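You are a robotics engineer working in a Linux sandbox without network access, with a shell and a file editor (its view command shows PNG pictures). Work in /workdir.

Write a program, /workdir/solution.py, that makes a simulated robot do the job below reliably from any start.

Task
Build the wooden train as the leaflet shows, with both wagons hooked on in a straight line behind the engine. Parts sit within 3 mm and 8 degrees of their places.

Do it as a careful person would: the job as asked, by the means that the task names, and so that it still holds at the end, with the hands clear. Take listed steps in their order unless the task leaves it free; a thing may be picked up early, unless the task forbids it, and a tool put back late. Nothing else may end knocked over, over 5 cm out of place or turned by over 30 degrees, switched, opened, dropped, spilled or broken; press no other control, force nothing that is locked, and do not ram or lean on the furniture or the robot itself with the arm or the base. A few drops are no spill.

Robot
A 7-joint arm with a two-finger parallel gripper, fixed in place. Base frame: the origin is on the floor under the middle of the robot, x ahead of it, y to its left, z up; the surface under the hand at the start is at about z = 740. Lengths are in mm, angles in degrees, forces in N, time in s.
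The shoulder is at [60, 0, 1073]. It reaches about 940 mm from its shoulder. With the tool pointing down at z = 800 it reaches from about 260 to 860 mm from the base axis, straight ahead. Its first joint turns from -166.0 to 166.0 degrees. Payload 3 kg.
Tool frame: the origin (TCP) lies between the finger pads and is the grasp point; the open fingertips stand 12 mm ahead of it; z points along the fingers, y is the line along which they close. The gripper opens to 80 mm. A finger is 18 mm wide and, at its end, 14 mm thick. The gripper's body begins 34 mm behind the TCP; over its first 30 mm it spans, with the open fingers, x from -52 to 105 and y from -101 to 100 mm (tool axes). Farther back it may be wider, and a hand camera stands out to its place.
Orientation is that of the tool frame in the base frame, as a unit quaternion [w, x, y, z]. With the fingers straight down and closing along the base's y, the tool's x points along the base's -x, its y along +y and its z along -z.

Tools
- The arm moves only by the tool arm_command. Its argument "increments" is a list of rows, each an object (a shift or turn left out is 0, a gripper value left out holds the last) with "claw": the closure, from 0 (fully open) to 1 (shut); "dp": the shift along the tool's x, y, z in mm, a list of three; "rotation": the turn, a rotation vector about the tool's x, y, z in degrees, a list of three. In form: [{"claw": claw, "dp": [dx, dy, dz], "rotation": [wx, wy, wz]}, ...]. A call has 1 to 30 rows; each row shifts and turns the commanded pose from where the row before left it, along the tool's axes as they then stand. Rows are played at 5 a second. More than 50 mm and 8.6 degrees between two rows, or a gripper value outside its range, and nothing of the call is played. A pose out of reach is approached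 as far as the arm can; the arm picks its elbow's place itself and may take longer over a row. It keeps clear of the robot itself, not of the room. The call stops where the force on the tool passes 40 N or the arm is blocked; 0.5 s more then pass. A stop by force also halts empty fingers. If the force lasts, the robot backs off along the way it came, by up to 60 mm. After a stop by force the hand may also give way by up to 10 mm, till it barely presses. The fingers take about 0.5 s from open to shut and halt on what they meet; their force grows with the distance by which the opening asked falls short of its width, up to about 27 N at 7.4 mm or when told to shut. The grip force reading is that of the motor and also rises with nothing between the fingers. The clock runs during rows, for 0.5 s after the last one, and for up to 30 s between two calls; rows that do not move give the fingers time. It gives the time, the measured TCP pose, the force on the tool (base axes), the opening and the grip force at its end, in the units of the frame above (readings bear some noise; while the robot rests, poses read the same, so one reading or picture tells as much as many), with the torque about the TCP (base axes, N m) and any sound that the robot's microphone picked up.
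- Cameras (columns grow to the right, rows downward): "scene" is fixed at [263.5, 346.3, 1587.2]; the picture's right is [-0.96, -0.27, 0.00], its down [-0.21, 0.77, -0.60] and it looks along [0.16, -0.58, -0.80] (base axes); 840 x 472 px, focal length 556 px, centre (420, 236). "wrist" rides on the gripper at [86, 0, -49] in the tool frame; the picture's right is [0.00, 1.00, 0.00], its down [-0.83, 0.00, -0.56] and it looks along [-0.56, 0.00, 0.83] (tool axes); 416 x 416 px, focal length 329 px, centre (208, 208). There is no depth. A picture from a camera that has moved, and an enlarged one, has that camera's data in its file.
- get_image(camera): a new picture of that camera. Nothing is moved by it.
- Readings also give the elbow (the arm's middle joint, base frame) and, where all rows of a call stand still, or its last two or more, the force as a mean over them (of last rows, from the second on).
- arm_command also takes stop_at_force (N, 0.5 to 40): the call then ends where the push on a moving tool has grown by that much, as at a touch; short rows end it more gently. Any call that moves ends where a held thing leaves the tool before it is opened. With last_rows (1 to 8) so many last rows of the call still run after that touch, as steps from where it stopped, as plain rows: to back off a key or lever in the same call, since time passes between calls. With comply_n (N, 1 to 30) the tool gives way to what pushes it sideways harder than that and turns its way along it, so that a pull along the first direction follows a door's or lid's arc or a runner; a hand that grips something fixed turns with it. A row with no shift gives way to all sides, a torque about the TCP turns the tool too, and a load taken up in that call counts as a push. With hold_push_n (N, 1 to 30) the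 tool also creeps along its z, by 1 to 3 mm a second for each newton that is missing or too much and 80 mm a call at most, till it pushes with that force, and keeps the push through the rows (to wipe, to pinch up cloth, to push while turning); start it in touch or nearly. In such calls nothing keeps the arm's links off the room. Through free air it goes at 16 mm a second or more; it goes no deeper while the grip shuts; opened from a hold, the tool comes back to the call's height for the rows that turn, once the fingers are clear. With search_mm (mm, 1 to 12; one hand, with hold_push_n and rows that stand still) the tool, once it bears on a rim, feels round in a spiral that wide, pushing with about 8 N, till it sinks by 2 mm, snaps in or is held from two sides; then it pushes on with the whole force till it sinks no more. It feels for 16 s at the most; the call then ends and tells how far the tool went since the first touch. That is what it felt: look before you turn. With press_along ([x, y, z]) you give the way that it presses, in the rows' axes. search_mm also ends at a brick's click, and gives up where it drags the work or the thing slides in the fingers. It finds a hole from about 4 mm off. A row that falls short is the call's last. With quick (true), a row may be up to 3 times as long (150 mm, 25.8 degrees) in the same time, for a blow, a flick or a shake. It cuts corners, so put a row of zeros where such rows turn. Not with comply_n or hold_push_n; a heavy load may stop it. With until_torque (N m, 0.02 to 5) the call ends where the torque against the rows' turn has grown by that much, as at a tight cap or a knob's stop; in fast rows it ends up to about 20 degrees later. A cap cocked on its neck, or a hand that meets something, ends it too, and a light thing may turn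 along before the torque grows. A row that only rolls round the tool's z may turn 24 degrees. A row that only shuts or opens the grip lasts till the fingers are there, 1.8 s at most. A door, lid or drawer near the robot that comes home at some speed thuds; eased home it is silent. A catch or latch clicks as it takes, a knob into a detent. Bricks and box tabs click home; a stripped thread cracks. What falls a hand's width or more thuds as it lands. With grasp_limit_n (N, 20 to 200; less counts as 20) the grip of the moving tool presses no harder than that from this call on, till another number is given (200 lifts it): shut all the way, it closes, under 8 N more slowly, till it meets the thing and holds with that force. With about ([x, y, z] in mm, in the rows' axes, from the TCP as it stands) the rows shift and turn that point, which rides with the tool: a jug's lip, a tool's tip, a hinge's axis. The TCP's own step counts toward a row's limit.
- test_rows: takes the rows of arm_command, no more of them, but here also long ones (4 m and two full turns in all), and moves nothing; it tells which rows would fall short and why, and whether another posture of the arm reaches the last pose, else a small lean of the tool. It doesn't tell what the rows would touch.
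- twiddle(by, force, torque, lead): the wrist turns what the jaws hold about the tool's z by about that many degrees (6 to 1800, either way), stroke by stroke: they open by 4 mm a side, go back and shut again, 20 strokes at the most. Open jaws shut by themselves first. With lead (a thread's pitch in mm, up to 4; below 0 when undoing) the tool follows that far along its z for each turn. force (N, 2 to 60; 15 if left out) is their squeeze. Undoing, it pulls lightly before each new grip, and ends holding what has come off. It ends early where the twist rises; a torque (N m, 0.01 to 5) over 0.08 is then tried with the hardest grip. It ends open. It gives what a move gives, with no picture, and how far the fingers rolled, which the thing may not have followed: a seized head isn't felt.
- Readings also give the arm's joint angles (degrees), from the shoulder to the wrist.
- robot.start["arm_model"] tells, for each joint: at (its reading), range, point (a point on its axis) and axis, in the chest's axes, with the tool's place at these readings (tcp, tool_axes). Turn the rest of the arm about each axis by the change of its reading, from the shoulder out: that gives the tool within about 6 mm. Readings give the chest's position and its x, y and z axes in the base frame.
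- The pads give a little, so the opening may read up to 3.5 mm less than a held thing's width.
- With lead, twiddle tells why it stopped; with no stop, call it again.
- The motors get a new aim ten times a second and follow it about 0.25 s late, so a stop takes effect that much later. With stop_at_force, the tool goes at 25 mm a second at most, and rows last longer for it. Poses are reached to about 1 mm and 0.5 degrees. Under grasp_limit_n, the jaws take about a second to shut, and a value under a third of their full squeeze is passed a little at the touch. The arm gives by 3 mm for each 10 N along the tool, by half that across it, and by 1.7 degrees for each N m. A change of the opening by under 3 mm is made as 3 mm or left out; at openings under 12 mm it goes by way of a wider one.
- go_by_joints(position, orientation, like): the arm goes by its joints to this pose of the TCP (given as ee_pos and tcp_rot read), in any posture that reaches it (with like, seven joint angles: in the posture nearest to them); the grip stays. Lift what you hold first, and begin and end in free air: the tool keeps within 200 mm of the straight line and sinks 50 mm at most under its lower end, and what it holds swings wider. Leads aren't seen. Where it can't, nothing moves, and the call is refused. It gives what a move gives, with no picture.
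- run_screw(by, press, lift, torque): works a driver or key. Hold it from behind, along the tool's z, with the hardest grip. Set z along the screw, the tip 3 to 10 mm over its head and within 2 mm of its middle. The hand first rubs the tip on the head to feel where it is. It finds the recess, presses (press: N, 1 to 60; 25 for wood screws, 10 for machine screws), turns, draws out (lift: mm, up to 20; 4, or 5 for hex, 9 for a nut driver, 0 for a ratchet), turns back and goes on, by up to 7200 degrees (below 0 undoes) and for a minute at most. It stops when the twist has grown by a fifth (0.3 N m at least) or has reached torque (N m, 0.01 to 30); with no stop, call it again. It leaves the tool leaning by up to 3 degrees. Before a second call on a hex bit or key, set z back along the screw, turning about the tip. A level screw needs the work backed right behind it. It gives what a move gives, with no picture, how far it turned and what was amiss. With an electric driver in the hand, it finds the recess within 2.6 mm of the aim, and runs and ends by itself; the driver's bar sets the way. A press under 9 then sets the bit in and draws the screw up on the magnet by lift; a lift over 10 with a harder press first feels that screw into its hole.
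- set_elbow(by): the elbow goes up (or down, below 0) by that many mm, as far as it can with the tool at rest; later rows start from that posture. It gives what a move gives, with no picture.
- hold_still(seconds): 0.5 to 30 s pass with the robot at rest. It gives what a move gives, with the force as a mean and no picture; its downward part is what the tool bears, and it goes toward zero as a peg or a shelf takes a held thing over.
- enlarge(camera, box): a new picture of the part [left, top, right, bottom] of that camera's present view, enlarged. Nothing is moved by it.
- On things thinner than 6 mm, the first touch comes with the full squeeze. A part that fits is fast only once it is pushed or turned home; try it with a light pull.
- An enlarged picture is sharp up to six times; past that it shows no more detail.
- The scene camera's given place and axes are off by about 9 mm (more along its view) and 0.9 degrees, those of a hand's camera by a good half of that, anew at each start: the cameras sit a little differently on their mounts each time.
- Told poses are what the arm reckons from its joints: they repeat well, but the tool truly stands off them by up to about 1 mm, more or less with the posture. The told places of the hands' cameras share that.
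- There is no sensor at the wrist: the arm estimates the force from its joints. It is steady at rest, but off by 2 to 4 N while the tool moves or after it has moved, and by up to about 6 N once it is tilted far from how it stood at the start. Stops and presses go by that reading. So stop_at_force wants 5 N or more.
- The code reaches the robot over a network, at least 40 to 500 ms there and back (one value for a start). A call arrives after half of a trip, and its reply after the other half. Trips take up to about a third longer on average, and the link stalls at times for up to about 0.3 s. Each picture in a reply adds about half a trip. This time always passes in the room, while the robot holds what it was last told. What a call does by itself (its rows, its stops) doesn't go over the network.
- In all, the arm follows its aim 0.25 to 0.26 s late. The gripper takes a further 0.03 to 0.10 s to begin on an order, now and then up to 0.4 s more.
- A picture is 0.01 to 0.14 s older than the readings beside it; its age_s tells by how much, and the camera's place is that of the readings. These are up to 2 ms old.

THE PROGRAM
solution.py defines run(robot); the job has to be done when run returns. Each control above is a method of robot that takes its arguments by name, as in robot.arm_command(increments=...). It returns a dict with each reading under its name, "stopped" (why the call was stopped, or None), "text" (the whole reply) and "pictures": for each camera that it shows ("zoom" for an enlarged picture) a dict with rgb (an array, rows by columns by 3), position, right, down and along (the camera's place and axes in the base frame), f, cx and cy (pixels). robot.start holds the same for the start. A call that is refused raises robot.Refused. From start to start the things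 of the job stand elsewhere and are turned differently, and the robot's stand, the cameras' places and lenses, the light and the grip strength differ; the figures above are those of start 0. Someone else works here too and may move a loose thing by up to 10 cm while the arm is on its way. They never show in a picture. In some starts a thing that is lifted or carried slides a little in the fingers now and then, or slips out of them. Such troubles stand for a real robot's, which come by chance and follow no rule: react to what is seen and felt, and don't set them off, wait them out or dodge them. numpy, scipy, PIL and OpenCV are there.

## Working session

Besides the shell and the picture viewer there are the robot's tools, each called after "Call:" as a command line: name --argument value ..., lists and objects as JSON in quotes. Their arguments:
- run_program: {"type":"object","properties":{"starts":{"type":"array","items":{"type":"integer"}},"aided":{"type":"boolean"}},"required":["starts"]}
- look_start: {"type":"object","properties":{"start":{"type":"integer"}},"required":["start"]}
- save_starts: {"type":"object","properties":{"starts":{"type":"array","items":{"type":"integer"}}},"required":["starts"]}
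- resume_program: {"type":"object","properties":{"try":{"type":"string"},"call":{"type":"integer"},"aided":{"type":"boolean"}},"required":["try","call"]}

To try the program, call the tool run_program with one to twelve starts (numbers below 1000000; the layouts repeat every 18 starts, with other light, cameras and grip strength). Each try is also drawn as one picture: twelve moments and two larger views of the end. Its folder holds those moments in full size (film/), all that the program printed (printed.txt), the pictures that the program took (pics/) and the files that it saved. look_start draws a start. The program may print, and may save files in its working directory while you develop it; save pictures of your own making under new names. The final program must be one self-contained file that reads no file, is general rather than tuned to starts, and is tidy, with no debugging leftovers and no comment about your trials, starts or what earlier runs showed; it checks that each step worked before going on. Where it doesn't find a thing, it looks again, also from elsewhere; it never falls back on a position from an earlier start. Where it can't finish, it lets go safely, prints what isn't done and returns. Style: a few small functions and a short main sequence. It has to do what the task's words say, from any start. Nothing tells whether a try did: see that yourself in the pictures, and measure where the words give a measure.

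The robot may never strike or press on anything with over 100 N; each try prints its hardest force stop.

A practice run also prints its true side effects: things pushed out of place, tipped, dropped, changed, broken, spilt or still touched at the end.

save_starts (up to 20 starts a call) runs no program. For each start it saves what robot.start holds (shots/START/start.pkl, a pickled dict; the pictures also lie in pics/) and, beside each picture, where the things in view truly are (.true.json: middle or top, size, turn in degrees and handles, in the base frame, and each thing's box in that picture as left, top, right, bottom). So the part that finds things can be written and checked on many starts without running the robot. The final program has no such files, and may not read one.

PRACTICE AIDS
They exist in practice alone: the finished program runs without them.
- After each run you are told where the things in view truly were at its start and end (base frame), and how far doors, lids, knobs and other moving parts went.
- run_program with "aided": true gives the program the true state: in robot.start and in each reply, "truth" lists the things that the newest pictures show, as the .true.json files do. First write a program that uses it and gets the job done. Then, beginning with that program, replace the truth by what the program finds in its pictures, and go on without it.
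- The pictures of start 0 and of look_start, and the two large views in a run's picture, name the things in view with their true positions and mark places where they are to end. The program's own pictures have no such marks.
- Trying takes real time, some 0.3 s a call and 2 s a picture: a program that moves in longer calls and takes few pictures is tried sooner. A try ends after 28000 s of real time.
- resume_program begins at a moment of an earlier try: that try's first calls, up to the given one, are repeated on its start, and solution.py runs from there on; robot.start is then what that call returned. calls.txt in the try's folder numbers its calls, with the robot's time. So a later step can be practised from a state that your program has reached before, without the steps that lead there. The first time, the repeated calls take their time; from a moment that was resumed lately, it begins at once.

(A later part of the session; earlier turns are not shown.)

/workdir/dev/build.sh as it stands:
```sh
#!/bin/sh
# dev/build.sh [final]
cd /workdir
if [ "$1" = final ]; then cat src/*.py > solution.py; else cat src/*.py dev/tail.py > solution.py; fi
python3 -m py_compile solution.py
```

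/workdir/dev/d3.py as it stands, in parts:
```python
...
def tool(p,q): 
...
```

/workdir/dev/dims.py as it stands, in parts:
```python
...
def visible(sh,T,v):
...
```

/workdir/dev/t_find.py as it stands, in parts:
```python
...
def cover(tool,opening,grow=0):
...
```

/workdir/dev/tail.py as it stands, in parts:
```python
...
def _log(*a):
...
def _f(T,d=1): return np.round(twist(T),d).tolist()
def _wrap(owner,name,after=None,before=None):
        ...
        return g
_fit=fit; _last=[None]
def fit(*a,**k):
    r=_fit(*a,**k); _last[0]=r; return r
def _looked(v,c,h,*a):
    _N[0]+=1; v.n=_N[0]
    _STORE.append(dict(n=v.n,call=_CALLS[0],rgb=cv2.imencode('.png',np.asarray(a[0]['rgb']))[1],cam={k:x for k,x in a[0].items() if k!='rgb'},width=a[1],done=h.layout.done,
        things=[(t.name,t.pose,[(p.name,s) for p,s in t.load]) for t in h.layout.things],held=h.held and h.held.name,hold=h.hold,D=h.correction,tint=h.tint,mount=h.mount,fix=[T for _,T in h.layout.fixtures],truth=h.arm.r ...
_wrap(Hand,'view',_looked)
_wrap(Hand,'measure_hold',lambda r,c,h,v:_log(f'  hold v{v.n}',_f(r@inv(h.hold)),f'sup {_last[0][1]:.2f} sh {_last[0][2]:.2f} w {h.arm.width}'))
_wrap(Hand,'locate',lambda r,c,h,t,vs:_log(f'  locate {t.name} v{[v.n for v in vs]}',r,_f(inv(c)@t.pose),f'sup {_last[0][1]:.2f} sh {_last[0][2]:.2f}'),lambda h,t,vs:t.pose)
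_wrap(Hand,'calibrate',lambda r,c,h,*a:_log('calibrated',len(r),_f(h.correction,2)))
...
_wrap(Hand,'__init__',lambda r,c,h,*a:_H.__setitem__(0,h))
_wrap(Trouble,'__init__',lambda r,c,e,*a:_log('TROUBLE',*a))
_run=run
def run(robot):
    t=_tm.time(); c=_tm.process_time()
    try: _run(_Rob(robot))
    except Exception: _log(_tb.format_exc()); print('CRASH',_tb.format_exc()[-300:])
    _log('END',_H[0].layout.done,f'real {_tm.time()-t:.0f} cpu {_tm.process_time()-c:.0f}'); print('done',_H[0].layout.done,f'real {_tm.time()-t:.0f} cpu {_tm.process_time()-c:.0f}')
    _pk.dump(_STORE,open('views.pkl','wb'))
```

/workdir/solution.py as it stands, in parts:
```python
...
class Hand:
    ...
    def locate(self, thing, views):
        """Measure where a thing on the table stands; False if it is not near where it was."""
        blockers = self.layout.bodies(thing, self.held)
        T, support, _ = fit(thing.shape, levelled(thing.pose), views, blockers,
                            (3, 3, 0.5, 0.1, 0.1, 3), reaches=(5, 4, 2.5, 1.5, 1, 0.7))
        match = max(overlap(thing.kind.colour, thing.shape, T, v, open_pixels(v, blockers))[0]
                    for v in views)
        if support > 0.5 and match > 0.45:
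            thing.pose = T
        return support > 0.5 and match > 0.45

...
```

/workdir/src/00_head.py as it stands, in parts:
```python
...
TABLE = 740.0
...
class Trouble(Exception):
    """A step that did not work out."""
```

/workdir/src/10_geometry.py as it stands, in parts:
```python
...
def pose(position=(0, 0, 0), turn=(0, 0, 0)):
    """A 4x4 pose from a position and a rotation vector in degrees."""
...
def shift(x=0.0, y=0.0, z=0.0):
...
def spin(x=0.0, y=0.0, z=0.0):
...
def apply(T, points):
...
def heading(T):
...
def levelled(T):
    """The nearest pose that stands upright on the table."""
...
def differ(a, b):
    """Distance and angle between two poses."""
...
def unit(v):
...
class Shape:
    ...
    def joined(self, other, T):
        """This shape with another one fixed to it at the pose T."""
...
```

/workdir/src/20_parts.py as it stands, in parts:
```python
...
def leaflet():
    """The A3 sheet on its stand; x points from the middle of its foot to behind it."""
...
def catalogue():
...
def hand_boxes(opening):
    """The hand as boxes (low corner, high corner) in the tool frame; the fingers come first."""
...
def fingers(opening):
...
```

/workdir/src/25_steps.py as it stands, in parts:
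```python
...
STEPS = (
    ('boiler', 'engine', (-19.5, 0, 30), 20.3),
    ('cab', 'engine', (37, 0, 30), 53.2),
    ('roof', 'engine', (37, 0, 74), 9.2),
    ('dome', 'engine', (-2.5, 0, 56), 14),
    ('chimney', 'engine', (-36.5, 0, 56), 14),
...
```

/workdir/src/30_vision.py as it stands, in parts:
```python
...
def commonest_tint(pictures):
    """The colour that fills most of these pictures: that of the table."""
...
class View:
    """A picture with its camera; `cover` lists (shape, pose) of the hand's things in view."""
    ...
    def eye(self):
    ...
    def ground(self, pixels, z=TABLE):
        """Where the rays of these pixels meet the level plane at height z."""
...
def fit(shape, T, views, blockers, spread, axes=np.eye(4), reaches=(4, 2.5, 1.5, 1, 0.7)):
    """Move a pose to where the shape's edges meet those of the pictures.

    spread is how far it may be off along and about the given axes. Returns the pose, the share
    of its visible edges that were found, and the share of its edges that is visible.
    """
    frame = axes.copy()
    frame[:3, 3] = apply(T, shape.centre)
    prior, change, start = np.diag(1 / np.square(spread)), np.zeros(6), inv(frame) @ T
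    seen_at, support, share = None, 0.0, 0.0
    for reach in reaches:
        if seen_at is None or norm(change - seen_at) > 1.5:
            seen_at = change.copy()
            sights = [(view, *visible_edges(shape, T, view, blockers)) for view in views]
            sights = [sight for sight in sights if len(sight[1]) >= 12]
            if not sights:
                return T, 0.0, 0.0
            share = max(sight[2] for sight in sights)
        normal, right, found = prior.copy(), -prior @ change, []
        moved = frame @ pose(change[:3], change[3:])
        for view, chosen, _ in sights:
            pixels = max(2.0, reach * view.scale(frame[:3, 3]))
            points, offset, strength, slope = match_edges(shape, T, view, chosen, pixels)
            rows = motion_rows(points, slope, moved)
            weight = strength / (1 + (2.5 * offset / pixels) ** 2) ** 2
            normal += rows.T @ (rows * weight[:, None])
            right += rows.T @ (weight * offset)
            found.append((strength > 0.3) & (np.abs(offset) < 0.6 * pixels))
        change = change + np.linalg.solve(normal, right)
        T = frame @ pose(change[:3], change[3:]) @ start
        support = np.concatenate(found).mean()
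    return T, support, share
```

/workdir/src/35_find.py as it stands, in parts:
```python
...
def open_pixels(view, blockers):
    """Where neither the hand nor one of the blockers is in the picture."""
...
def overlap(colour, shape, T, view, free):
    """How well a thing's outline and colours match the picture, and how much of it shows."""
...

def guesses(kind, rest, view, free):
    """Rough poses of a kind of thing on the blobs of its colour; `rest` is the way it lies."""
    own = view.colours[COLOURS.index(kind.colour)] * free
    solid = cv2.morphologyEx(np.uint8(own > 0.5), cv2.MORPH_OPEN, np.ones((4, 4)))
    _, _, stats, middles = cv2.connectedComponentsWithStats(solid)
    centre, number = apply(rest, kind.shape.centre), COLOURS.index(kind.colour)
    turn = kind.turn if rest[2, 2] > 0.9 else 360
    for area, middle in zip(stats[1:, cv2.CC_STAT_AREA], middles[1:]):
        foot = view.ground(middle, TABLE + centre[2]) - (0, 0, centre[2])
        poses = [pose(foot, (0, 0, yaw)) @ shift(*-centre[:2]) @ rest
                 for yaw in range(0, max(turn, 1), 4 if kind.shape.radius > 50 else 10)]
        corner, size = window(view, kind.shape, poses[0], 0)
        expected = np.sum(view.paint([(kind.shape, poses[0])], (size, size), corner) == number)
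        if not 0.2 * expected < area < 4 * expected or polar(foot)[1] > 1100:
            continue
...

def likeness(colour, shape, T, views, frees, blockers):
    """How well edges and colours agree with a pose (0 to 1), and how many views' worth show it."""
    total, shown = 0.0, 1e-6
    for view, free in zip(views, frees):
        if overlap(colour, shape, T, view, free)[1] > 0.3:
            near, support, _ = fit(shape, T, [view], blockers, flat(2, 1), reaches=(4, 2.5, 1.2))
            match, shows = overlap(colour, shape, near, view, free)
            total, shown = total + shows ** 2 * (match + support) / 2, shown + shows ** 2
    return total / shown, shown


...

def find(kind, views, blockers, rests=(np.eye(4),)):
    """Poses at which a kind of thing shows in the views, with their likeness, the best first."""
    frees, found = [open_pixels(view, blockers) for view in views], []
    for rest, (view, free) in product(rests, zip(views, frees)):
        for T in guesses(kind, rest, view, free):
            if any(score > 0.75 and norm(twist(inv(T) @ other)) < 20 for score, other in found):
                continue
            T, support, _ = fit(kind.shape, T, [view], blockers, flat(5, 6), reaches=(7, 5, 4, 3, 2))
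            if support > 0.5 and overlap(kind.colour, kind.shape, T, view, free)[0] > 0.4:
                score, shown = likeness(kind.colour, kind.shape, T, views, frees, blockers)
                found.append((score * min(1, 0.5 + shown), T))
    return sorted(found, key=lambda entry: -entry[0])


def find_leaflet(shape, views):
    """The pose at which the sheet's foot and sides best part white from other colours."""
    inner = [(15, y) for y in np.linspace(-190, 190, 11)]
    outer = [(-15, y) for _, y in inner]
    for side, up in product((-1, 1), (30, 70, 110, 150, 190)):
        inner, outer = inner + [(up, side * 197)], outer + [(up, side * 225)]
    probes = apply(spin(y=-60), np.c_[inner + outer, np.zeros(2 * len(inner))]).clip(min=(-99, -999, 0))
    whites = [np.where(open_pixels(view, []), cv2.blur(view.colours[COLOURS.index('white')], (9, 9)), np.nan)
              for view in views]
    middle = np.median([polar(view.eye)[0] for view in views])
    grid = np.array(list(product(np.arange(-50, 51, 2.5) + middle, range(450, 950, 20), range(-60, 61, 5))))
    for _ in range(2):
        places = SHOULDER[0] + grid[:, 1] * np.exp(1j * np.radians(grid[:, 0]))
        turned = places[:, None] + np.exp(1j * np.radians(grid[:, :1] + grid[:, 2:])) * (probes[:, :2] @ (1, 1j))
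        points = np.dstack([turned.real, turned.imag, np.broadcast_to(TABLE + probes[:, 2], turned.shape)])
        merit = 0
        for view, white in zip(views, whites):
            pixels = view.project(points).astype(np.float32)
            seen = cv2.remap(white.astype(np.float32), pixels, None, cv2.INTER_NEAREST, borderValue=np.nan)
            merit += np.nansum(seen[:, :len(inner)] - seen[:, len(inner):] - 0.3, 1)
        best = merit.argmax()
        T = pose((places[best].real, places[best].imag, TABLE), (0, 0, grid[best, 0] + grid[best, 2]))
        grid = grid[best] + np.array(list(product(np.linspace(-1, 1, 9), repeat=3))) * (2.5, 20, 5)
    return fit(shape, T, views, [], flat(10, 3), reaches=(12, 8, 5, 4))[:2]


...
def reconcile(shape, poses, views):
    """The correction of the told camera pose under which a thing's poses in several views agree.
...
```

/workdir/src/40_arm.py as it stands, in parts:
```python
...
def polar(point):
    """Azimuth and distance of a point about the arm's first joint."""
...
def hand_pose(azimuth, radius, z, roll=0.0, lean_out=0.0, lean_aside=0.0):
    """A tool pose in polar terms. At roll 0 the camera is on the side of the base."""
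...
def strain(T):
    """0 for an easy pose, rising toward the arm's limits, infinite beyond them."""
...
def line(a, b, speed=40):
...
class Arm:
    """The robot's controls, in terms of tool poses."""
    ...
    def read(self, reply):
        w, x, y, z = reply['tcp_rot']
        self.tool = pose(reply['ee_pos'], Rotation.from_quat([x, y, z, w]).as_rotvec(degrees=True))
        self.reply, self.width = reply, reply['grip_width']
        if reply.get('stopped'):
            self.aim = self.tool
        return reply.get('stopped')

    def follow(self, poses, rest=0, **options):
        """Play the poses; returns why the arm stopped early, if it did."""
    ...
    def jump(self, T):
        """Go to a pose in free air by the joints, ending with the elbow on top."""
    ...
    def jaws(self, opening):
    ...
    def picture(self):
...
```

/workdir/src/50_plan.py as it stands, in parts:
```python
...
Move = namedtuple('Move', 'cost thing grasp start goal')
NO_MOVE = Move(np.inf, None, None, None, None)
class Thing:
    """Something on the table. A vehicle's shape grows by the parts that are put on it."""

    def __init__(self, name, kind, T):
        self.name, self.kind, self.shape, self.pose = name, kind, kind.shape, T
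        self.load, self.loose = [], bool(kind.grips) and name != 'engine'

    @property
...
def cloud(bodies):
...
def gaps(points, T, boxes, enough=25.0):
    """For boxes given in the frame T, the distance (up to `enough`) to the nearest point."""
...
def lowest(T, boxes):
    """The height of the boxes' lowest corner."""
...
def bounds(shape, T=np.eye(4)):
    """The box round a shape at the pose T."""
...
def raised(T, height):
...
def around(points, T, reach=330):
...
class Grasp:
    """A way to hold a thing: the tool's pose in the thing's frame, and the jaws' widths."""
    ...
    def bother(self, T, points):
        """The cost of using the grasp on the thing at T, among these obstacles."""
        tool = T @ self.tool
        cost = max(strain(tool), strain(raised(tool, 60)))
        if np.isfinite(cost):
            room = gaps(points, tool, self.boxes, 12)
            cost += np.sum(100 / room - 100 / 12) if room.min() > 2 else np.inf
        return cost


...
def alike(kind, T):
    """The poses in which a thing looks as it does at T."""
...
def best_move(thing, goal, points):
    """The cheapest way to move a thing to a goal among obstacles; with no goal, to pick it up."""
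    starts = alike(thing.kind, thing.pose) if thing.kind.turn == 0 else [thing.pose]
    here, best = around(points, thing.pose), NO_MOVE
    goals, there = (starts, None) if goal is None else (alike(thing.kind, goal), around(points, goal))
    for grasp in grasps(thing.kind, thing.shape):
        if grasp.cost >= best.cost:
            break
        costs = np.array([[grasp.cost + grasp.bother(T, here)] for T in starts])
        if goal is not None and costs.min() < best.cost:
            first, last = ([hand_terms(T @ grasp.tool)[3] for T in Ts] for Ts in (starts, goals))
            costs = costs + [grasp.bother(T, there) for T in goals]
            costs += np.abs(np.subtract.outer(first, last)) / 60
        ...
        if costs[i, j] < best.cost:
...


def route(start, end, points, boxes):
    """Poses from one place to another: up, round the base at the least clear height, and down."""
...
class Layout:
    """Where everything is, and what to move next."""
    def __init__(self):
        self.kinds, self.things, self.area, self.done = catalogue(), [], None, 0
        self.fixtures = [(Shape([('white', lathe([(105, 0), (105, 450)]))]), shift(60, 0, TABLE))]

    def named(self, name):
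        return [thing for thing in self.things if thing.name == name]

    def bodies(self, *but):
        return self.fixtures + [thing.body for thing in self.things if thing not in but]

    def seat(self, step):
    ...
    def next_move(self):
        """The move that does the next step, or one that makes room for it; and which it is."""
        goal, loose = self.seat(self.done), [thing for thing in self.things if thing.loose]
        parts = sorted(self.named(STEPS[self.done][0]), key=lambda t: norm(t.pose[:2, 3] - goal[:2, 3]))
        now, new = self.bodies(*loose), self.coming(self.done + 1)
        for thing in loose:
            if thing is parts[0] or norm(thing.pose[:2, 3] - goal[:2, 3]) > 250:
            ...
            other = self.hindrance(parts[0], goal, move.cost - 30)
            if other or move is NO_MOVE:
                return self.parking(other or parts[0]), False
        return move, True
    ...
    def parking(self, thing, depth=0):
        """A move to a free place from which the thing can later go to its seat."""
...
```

```bash
cd /workdir && cp -r src /tmp/src_v1 && python3 - <<'EOF'
import re
def sub(path, old, new, count=1):
    s=open(path).read()
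    assert s.count(old)>=1, (path, old)
    open(path,'w').write(s.replace(old,new) if count==0 else s.replace(old,new,count))

# ---- fit: support of the last view
sub('src/30_vision.py', """        normal, right, found = prior.copy(), -prior @ change, []
""", """        normal, right = prior.copy(), -prior @ change
""")
sub('src/30_vision.py', """            found.append((strength > 0.3) & (np.abs(offset) < 0.6 * pixels))
""", """            support = np.mean((strength > 0.3) & (np.abs(offset) < 0.6 * pixels))
""")
sub('src/30_vision.py', """        support = np.concatenate(found).mean()
""", "")
sub('src/30_vision.py', """    of its visible edges that were found, and the share of its edges that is visible.
""", """    of its visible edges that were found in the last view, and the share of edges that is visible.
""")

# ---- find works on things (compound shapes)
s=open('src/35_find.py').read()
a=s.index('def guesses('); b=s.index('def likeness(')
g=s[a:b].replace('def guesses(kind, rest','def guesses(thing, rest').replace('kind.shape','thing.shape').replace('a kind of thing','a thing').replace('kind.colour','thing.kind.colour').replace('kind.turn','thing.kind.turn')
s=s[:a]+g+s[b:]
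a=s.index('def find('); b=s.index('def find_leaflet(')
g=s[a:b].replace('def find(kind, views','def find(thing, views').replace('guesses(kind','guesses(thing').replace('kind.shape','thing.shape').replace('a kind of thing','a thing').replace('kind.colour','thing.kind.colour')
s=s[:a]+g+s[b:]
open('src/35_find.py','w').write(s)

sub('src/40_arm.py', """        if reply.get('stopped'):
            self.aim = self.tool
""", """        if reply.get('stopped'):
            self.aim = self.tool
""")

# ---- plan: held things, missing things
sub('src/50_plan.py', """    def __init__(self, name, kind, T):
        self.name, self.kind, self.shape, self.pose = name, kind, kind.shape, T
        self.load, self.loose = [], bool(kind.grips) and name != 'engine'
""", """    def __init__(self, name, kind, T=None):
        self.name, self.kind, self.shape, self.pose = name, kind, kind.shape, T
        self.load, self.loose = [], bool(kind.grips) and name != 'engine'
        self.grasp = None
""")
sub('src/50_plan.py', """    starts = alike(thing.kind, thing.pose) if thing.kind.turn == 0 else [thing.pose]
    here, best = around(points, thing.pose), NO_MOVE
""", """    if thing.grasp:
        goals = alike(thing.kind, thing.pose if goal is None else goal)
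        costs = [0 if goal is None else thing.grasp.bother(T, points) for T in goals]
        return Move(min(costs), thing, thing.grasp, thing.pose, goals[np.argmin(costs)])
    starts = alike(thing.kind, thing.pose) if thing.kind.turn == 0 else [thing.pose]
    here, best = around(points, thing.pose), NO_MOVE
""")
sub('src/50_plan.py', """        self.kinds, self.things, self.area, self.done = catalogue(), [], None, 0
""", """        self.kinds, self.things, self.area, self.done = catalogue(), [], None, 0
        self.missing = [Thing(name, kind) for name, kind in self.kinds.items()
                        for _ in range(max(1, [step[0] for step in STEPS].count(name)))]
""")
sub('src/50_plan.py', """    def bodies(self, *but):
        return self.fixtures + [thing.body for thing in self.things if thing not in but]
""", """    def lose(self, thing):
        self.things.remove(thing)
        self.missing.append(thing)

    def found(self, thing, T):
        thing.pose = T
        self.missing.remove(thing)
        self.things.append(thing)

    def bodies(self, *but):
        return self.fixtures + [t.body for t in self.things if t not in but and not t.grasp]
""")
sub('src/50_plan.py', """        parts = sorted(self.named(STEPS[self.done][0]), key=lambda t: norm(t.pose[:2, 3] - goal[:2, 3]))
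""", """        parts = sorted(self.named(STEPS[self.done][0]),
                       key=lambda t: (not t.grasp, norm(t.pose[:2, 3] - goal[:2, 3])))
""")
sub('src/50_plan.py', """            if other or move is NO_MOVE:
""", """            if other or np.isinf(move.cost):
""")
sub('src/50_plan.py', """            cost += np.sum(100 / room - 100 / 12) if room.min() > 2 else np.inf
""", """            free = room.min() > 2 and lowest(tool, self.boxes) > TABLE + 0.5
            cost += np.sum(100 / room - 100 / 12) if free else np.inf
""")
EOF
cat > src/60_eyes.py <<'EOF'


# ---------------------------------------------------------------- keeping track of things

class Hand:
    """The arm with its camera and what it holds, moving among the things of a layout."""

    def __init__(self, robot):
        self.arm, self.layout = Arm(robot), Layout()
        self.mount = inv(self.arm.tool) @ View(robot.start['pictures']['wrist']).told
        self.correction, self.tint, self.held = np.eye(4), None, None
        overview = View(robot.start['pictures']['scene'])
        self.middle = polar(overview.ground(overview.centre))[0]

    @property
    def hold(self):
        """The held thing's pose in the tool frame."""
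        return inv(self.held.grasp.tool)

    def view(self, picture, width):
        view = View(picture, self.correction, tint=self.tint)
        view.tool = view.told @ inv(self.mount)
        view.cover = [(fingers(round(width)), view.tool)]
        if self.held:
            self.measure_hold(view)
            view.cover.append(self.held.body)
        return view

    def look(self):
        return self.view(self.arm.picture(), self.arm.width)

    def measure_hold(self, view):
        """Measure how the held thing sits in the fingers, where it may have slid."""
        held, best = self.held, (0.0, None)
        if self.arm.width < held.grasp.width - 6:
            raise Trouble(f'the {held.name} has left the fingers')
        for x, z, turn in product((0, 6, -6), (0, 6, 12), (0, 10, -10)):
            T, support, _ = fit(held.shape, view.tool @ pose((x, 0, z), (0, turn, 0)) @ self.hold,
                                [view], [], (3, 1, 2, 1.5, 4, 2), view.tool,
                                (4, 3, 2, 1.5, 1, 0.7, 0.7))
            best = max(best, (support - 0.05 * any((x, z, turn)), T), key=lambda entry: entry[0])
            if best[0] > 0.85:
                break
        if best[0] < 0.5:
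            raise Trouble(f'the {held.name} is not in the fingers as it was')
        held.pose, held.grasp = best[1], Grasp(inv(best[1]) @ view.tool, held.grasp.width, 0)

    def let_go(self):
        self.arm.jaws(self.held.grasp.opening)
        self.held.grasp = self.held = None

    def boxes(self):
        """The hand and what it holds."""
        boxes = hand_boxes(max(self.arm.width, self.arm.opening))
        return np.vstack([boxes, bounds(self.held.shape, self.hold)]) if self.held else boxes

    def fits(self, T, room):
        clear = gaps(cloud(self.layout.bodies()), T, self.boxes(), room).min() >= room
        return clear and np.isfinite(strain(T))

    def check(self, stopped):
        if stopped:
            raise Trouble(f'the arm stopped: {stopped}')

    def travel(self, T):
        way = route(self.arm.aim, T, cloud(self.layout.bodies()), self.boxes())
        self.check(self.arm.follow(way, rest=1))
        if abs(self.arm.reply['joint angles'][2]) > 25:
            self.check(self.arm.jump(T))

    def rise(self, height):
        """Go straight up till the hand and what it holds are that high above the table."""
        lack = TABLE + height - lowest(self.arm.aim, self.boxes())
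        while lack > 5 and np.isinf(strain(raised(self.arm.aim, lack))):
            lack -= 5
        if lack > 5:
            self.check(self.arm.move(raised(self.arm.aim, lack), 20))

    def viewpoint(self, point, distance, roll, lean):
        """The tool pose from which the camera looks at a point, leaning about the fingers' line."""
        T = hand_pose(*polar(point), point[2], roll) @ spin(y=lean)
        return T @ shift(*-apply(self.mount, (0, 0, distance)))

    def look_at(self, point, count, stands):
        """Views of a point from the first few of the stands (roll, lean, distance) that are free."""
        views = []
        for roll, lean, distance in stands:
            T = self.viewpoint(point, distance, roll, lean)
            if len(views) < count and lowest(T, self.boxes()) > TABLE + 100 and self.fits(T, 25):
                self.travel(T)
                views.append(self.look())
        return views

    def locate(self, thing, views):
        """Measure where a thing on the table stands, near to where it was."""
        blockers, best = self.layout.bodies(thing), (0.0, None)
        free = open_pixels(views[-1], blockers)
        for turn in (0, 180) if thing.loose and thing.kind.turn == 360 else (0,):
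            T, support, _ = fit(thing.shape, levelled(thing.pose @ spin(z=turn)), views, blockers,
                                (3, 3, 0.5, 0.1, 0.1, 3), reaches=(5, 4, 2.5, 1.5, 1, 0.7))
            match = overlap(thing.kind.colour, thing.shape, T, views[-1], free)[0]
            if support > 0.5 and match > 0.45 and support + match > best[0]:
                best = support + match, T
        if best[1] is None:
            raise Trouble(f'the {thing.name} is not where it was')
        thing.pose = best[1]

    def sweep(self, span):
        """Pictures of the table from high up, in two arcs round the base."""
        side, pictures = (1 if polar(self.arm.aim[:3, 3])[0] < self.middle else -1), []
        for radius, lean, step, way in ((400, -30, 25, side), (620, -14, 15, -side)):
            for azimuth in np.linspace(-span, span, 1 + round(2 * span / step)):
                T = hand_pose(self.middle + way * azimuth, radius, 1060, 0, lean)
                if self.arm.aim[2, 3] < 1000:
                    self.travel(T)
                else:
                    self.check(self.arm.jump(T))
                pictures.append((self.arm.picture(), self.arm.width))
        if self.tint is None:
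            self.tint = commonest_tint([picture for picture, _ in pictures])
        return [self.view(*entry) for entry in pictures]

    def calibrate(self, engine, survey):
        """Look at the engine from all sides to learn where the camera truly sits on the hand."""
        views = self.look_at(apply(engine.pose, (0, 0, 40)), 5, (
            (-80, 0, 200), (-20, 25, 260), (40, 0, 160), (100, -15, 220), (170, 15, 200),
            (0, -10, 170), (70, 25, 200), (-60, 20, 170)))
        poses = []
        for view in views:
            rough = guesses(engine, np.eye(4), view, open_pixels(view, self.layout.fixtures))
            T = min(rough, key=lambda T: sum(differ(T, engine.pose)))
            poses.append(fit(engine.shape, T, [view], [], (5, 5, 3, 1, 1, 4), reaches=(7, 5, 4, 3, 2))[0])
        T, correction, _ = reconcile(engine.shape, poses, views)
        engine.pose, self.correction = calibrate(engine.shape, T, correction, views, self.layout.fixtures)
        for view in survey:
            view.pose = view.told @ self.correction
        return views

    def search(self, things, views):
        """Look in the views for things that are missing."""
        for thing in list(things):
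            found = find(thing, views, self.layout.bodies())
            if found and found[0][0] > 0.55:
                self.layout.found(thing, found[0][1])

    def survey(self):
        """Find the leaflet and every part."""
        layout, views = self.layout, self.sweep(45)
        stand, _ = find_leaflet(leaflet(), views)
        layout.fixtures.append((leaflet(), stand))
        self.search(layout.missing[:1], views)
        views += self.calibrate(layout.things[0], views)
        layout.fixtures[-1] = leaflet(), find_leaflet(leaflet(), views)[0]
        self.search(layout.missing, views)
        corners = apply(stand, [(0, -210, 0), (0, 210, 0)])
        layout.area = ConvexHull(np.vstack([cloud([t.body for t in layout.things]), corners])[:, :2])

    def review(self, point):
        """Look round a point, and then farther afield, till every part is accounted for."""
        layout, views = self.layout, []
        for span in (0, 45, 70):
            views += self.sweep(span) if span else self.look_at(point, 3, (
                (0, 15, 340), (70, 20, 340), (-70, 20, 340), (0, 0, 340), (140, 30, 340)))
            for thing in [t for t in layout.things if t is not self.held]:
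                blockers = layout.bodies(thing)
                frees = [open_pixels(view, blockers) for view in views]
                score, shown = likeness(thing.kind.colour, *thing.body, views, frees, blockers)
                if shown > 0.5 and score < 0.55:
                    layout.lose(thing)
            self.search(layout.missing, views)
            if not any(thing.kind.grips for thing in layout.missing):
                return
        raise Trouble(f'cannot find: {", ".join(thing.name for thing in layout.missing)}')
EOF
cat > src/70_job.py <<'EOF'


# ---------------------------------------------------------------- the job

def approach(hand, mark, place):
    """Bring the tool to place(), which follows the mark as it is measured in each new picture."""
    views = []
    for _ in range(5):
        views.append(hand.look())
        if mark:
            before = mark.pose
            hand.locate(mark, views[:1] + views[1:][-1:])
            if max(differ(before, mark.pose)) > 8:
                raise Trouble(f'the {mark.name} has moved')
        distance, angle = differ(views[-1].tool, place())
        if distance < 1.2 and angle < 0.7:
            break
        hand.check(hand.arm.move(place(), 25, rest=1))
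    return place()


def pick(hand, move):
    arm, thing, grasp = hand.arm, move.thing, move.grasp
    thing.pose = move.start
    over = thing.shape.skin[:, 2].max() - grasp.tool[2, 3] + 22
    arm.jaws(grasp.opening)
    hand.travel(raised(thing.pose @ grasp.tool, over + 55))
    above = approach(hand, thing, lambda: raised(thing.pose @ grasp.tool, over))
    hand.check(arm.move(raised(above, -over), 15, stop_at_force=10))
    arm.jaws(0)
    if abs(arm.width - grasp.width) > 6:
        arm.jaws(grasp.opening)
        raise Trouble(f'the fingers missed the {thing.name}')
    hand.held, thing.grasp = thing, grasp
    hand.check(arm.move(raised(arm.aim, 45), 20, rest=1))
    hand.look()


def release(hand, rise):
    hand.let_go()
    hand.check(hand.arm.move(raised(hand.arm.aim, rise), 25, rest=1))


def park(hand, goal):
    arm, thing = hand.arm, hand.held
    hand.travel(raised(goal, 40) @ inv(hand.hold))
    above = approach(hand, None, lambda: raised(goal, 10) @ inv(hand.hold))
    arm.move(raised(above, -10), 10, stop_at_force=8)
    thing.pose = goal
    release(hand, 80)
    hand.locate(thing, [hand.look()])


def mount(hand, goal):
    arm, layout, thing = hand.arm, hand.layout, hand.held
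    _, name, _, entry = STEPS[layout.done]
    carrier = layout.named(name)[0]
    seat = inv(carrier.pose) @ goal
    above = raised(goal, entry + 70) @ inv(hand.hold)
    aside = shift(*-35 * unit(above[:2, 0])) @ above
    hand.travel(aside if hand.fits(aside, 15) else above)
    above = approach(hand, carrier, lambda: raised(carrier.pose @ seat, entry + 6) @ inv(hand.hold))
    hand.check(arm.move(raised(above, -entry - 5.7), 10, stop_at_force=8))
    hand.look()
    thing.pose = carrier.pose @ seat
    release(hand, entry + 55)
    thing.loose = False
    if thing.kind.turn < 360:
        carrier.shape = carrier.shape.joined(thing.shape, seat)
        carrier.load.append((thing, seat))
        layout.things.remove(thing)
    layout.done += 1
    hand.locate(thing if thing.kind.turn == 360 else carrier, [hand.look()])


def advance(hand):
    """Put the next part on the train, or move one that is in the way."""
    move, final = hand.layout.next_move()
    if hand.held and move.thing is not hand.held:
        move, final = hand.layout.parking(hand.held), False
    if not hand.held:
        pick(hand, move)
    (mount if final else park)(hand, move.goal)


def recover(hand):
    """Get clear after a trouble, and see where things are now."""
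    place, held = np.r_[hand.arm.tool[:2, 3], TABLE], hand.held
    hand.rise(110)
    if held and hand.arm.width < held.grasp.width - 6:
        hand.layout.lose(held)
        hand.let_go()
    if not hand.held:
        hand.arm.jaws(80)
    hand.review(place)


def run(robot):
    hand = Hand(robot)
    hand.survey()
    setbacks, sure = 0, not hand.layout.missing
    while hand.layout.done < len(STEPS) and setbacks < 6:
        try:
            if not sure:
                recover(hand)
            sure = True
            advance(hand)
        except Trouble:
            setbacks, sure = setbacks + 1, False
    hand.rise(150)
EOF
python3 - <<'EOF'
p='/workdir/dev/tail.py'; s=open(p).read()
s=s.replace("hold=h.hold,","hold=h.hold if h.held else None,missing=[t.name for t in h.layout.missing],")
s=s.replace("_wrap(Hand,'view',_looked)","_wrap(Hand,'view',None,lambda h,*a:_looked(None,None,h,*a))\n_wrap(Hand,'view',lambda v,c,h,*a:setattr(v,'n',_N[0]))")
s=s.replace("_N[0]+=1; v.n=_N[0]\n    _STORE.append(dict(n=v.n,","_N[0]+=1\n    _STORE.append(dict(n=_N[0],")
s=s.replace("""_wrap(Hand,'measure_hold',lambda r,c,h,v:_log(f'  hold v{v.n}',_f(r@inv(h.hold)),f'sup {_last[0][1]:.2f} sh {_last[0][2]:.2f} w {h.arm.width}'))""",
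"""_wrap(Hand,'measure_hold',lambda r,c,h,v:_log(f'  hold v{_N[0]}',_f(h.hold@inv(c)),f'sup {max(f[1] for f in _fits):.2f}/{_fits[0][1]:.2f} n {len(_fits)} sh {_fits[0][2]:.2f} w {h.arm.width}'),lambda h,v:(_fits.clear(),h.hold)[1])""")
s=s.replace("""r,_f(inv(c)@t.pose),f'sup {_last[0][1]:.2f} sh {_last[0][2]:.2f}'),lambda h,t,vs:t.pose)""","""_f(inv(c)@t.pose),'sup',[round(float(f[1]),2) for f in _fits],'ov',[round(float(o),2) for o in _ovs],f'sh {_fits[0][2]:.2f}'),lambda h,t,vs:(_fits.clear(),_ovs.clear(),t.pose)[2])""")
s=s.replace("""_fit=fit; _last=[None]
def fit(*a,**k):
    r=_fit(*a,**k); _last[0]=r; return r""","""_fits=[]; _ovs=[]
_wrap(None,'fit',lambda r,c,*a,**k:_fits.append(r))
_wrap(None,'overlap',lambda r,c,*a,**k:_ovs.append(r[0]))
_wrap(None,'find',lambda r,c,t,vs,*a,**k:_log('  find',t.name,len(vs),[(round(float(s),2),*np.round(T[:3,3]).astype(int).tolist(),round(heading(T))) for s,T in r[:3]]))
_wrap(Layout,'lose',lambda r,c,l,t:_log('  LOST',t.name))""")
s=s.replace("_wrap(Trouble,'__init__',lambda r,c,e,*a:_log('TROUBLE',*a))","_TR=[]\n_wrap(Trouble,'__init__',lambda r,c,e,*a:(_TR.append(f'{_H[0].layout.done}:'+a[0][:50]),_log('TROUBLE',*a,f'v{_N[0]}',[round(float(f[1]),2) for f in _fits[-2:]],np.round(_ovs[-2:],2).tolist())))")
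s=s.replace("print('done',_H[0].layout.done,f'real {_tm.time()-t:.0f} cpu {_tm.process_time()-c:.0f}')","print('done',_H[0].layout.done,f'real {_tm.time()-t:.0f} cpu {_tm.process_time()-c:.0f}',_TR[:8])")
open(p,'w').write(s)
EOF
dev/build.sh && echo ok
```

```text
ok
```

Call:
run_program --starts '[9]' --aided true

```text
start 9: the program ran to its end; ended at 359 s after 211 calls; force stops 0; side effects: ft dome is still touched; picture: runs/011_start9/film.png
truly, at the start (base frame, mm): toy engine middle [665.0, -37.0, 787.0], turned -112.0 degrees; red boiler block middle [449.0, 18.0, 760.0], turned -151.0 degrees; black chimney middle [830.0, -59.0, 762.0], turned -171.0 degrees; yellow steam dome middle [610.0, 115.0, 757.0], turned -82.0 degrees; yellow cab block middle [790.0, -115.0, 762.0], turned -77.0 degrees; black cab roof middle [519.0, -88.0, 748.0], turned -85.0 degrees; goods wagon middle [685.0, -471.0, 788.0], turned -92.0 degrees; orange long block middle [478.0, -389.0, 751.0], turned -2.0 degrees; white round block middle [675.0, -193.0, 751.0], turned 177.0 degrees; teal long block middle [784.0, 23.0, 751.0], turned 150.0 degrees; yellow round block middle [515.0, -487.0, 751.0], turned 140.0 degrees; green plank middle [508.0, 123.0, 746.0], turned 19.0 degrees; milk wagon middle [601.0, -513.0, 767.0], turned -96.0 degrees; toy milk churn middle [774.0, -172.0, 763.0], turned -71.0 degrees; toy milk churn middle [442.0, -180.0, 763.0], turned -147.0 degrees; toy milk churn middle [425.0, -481.0, 763.0], turned 5.0 degrees
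truly, at the end (base frame, mm): toy engine middle [666.0, -36.0, 787.0], turned -111.0 degrees; red boiler block middle [679.0, -6.0, 790.0], turned -111.0 degrees; black chimney middle [830.0, -59.0, 762.0], turned -171.0 degrees; yellow steam dome middle [672.0, -21.0, 907.0], turned -91.0 degrees; yellow cab block middle [658.0, -58.0, 792.0], turned -112.0 degrees; black cab roof middle [658.0, -58.0, 821.0], turned -111.0 degrees; goods wagon middle [685.0, -471.0, 788.0], turned -92.0 degrees; orange long block middle [478.0, -389.0, 751.0], turned -2.0 degrees; white round block middle [675.0, -193.0, 751.0], turned 177.0 degrees; teal long block middle [784.0, 23.0, 751.0], turned 150.0 degrees; yellow round block middle [515.0, -487.0, 751.0], turned 140.0 degrees; green plank middle [508.0, 123.0, 746.0], turned 19.0 degrees; milk wagon middle [601.0, -513.0, 767.0], turned -96.0 degrees; toy milk churn middle [774.0, -172.0, 763.0], turned -71.0 degrees; toy milk churn middle [442.0, -180.0, 763.0], turned -147.0 degrees; toy milk churn middle [425.0, -481.0, 763.0], turned 5.0 degrees
done 3 real 329 cpu 24 ['2:the roof is not where it was', '3:the dome is not in the fingers as it was', '3:the dome is not in the fingers as it was', '3:the dome is not in the fingers as it was', '3:the dome is not in the fingers as it was', '3:the dome is not in the fingers as it was']
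```

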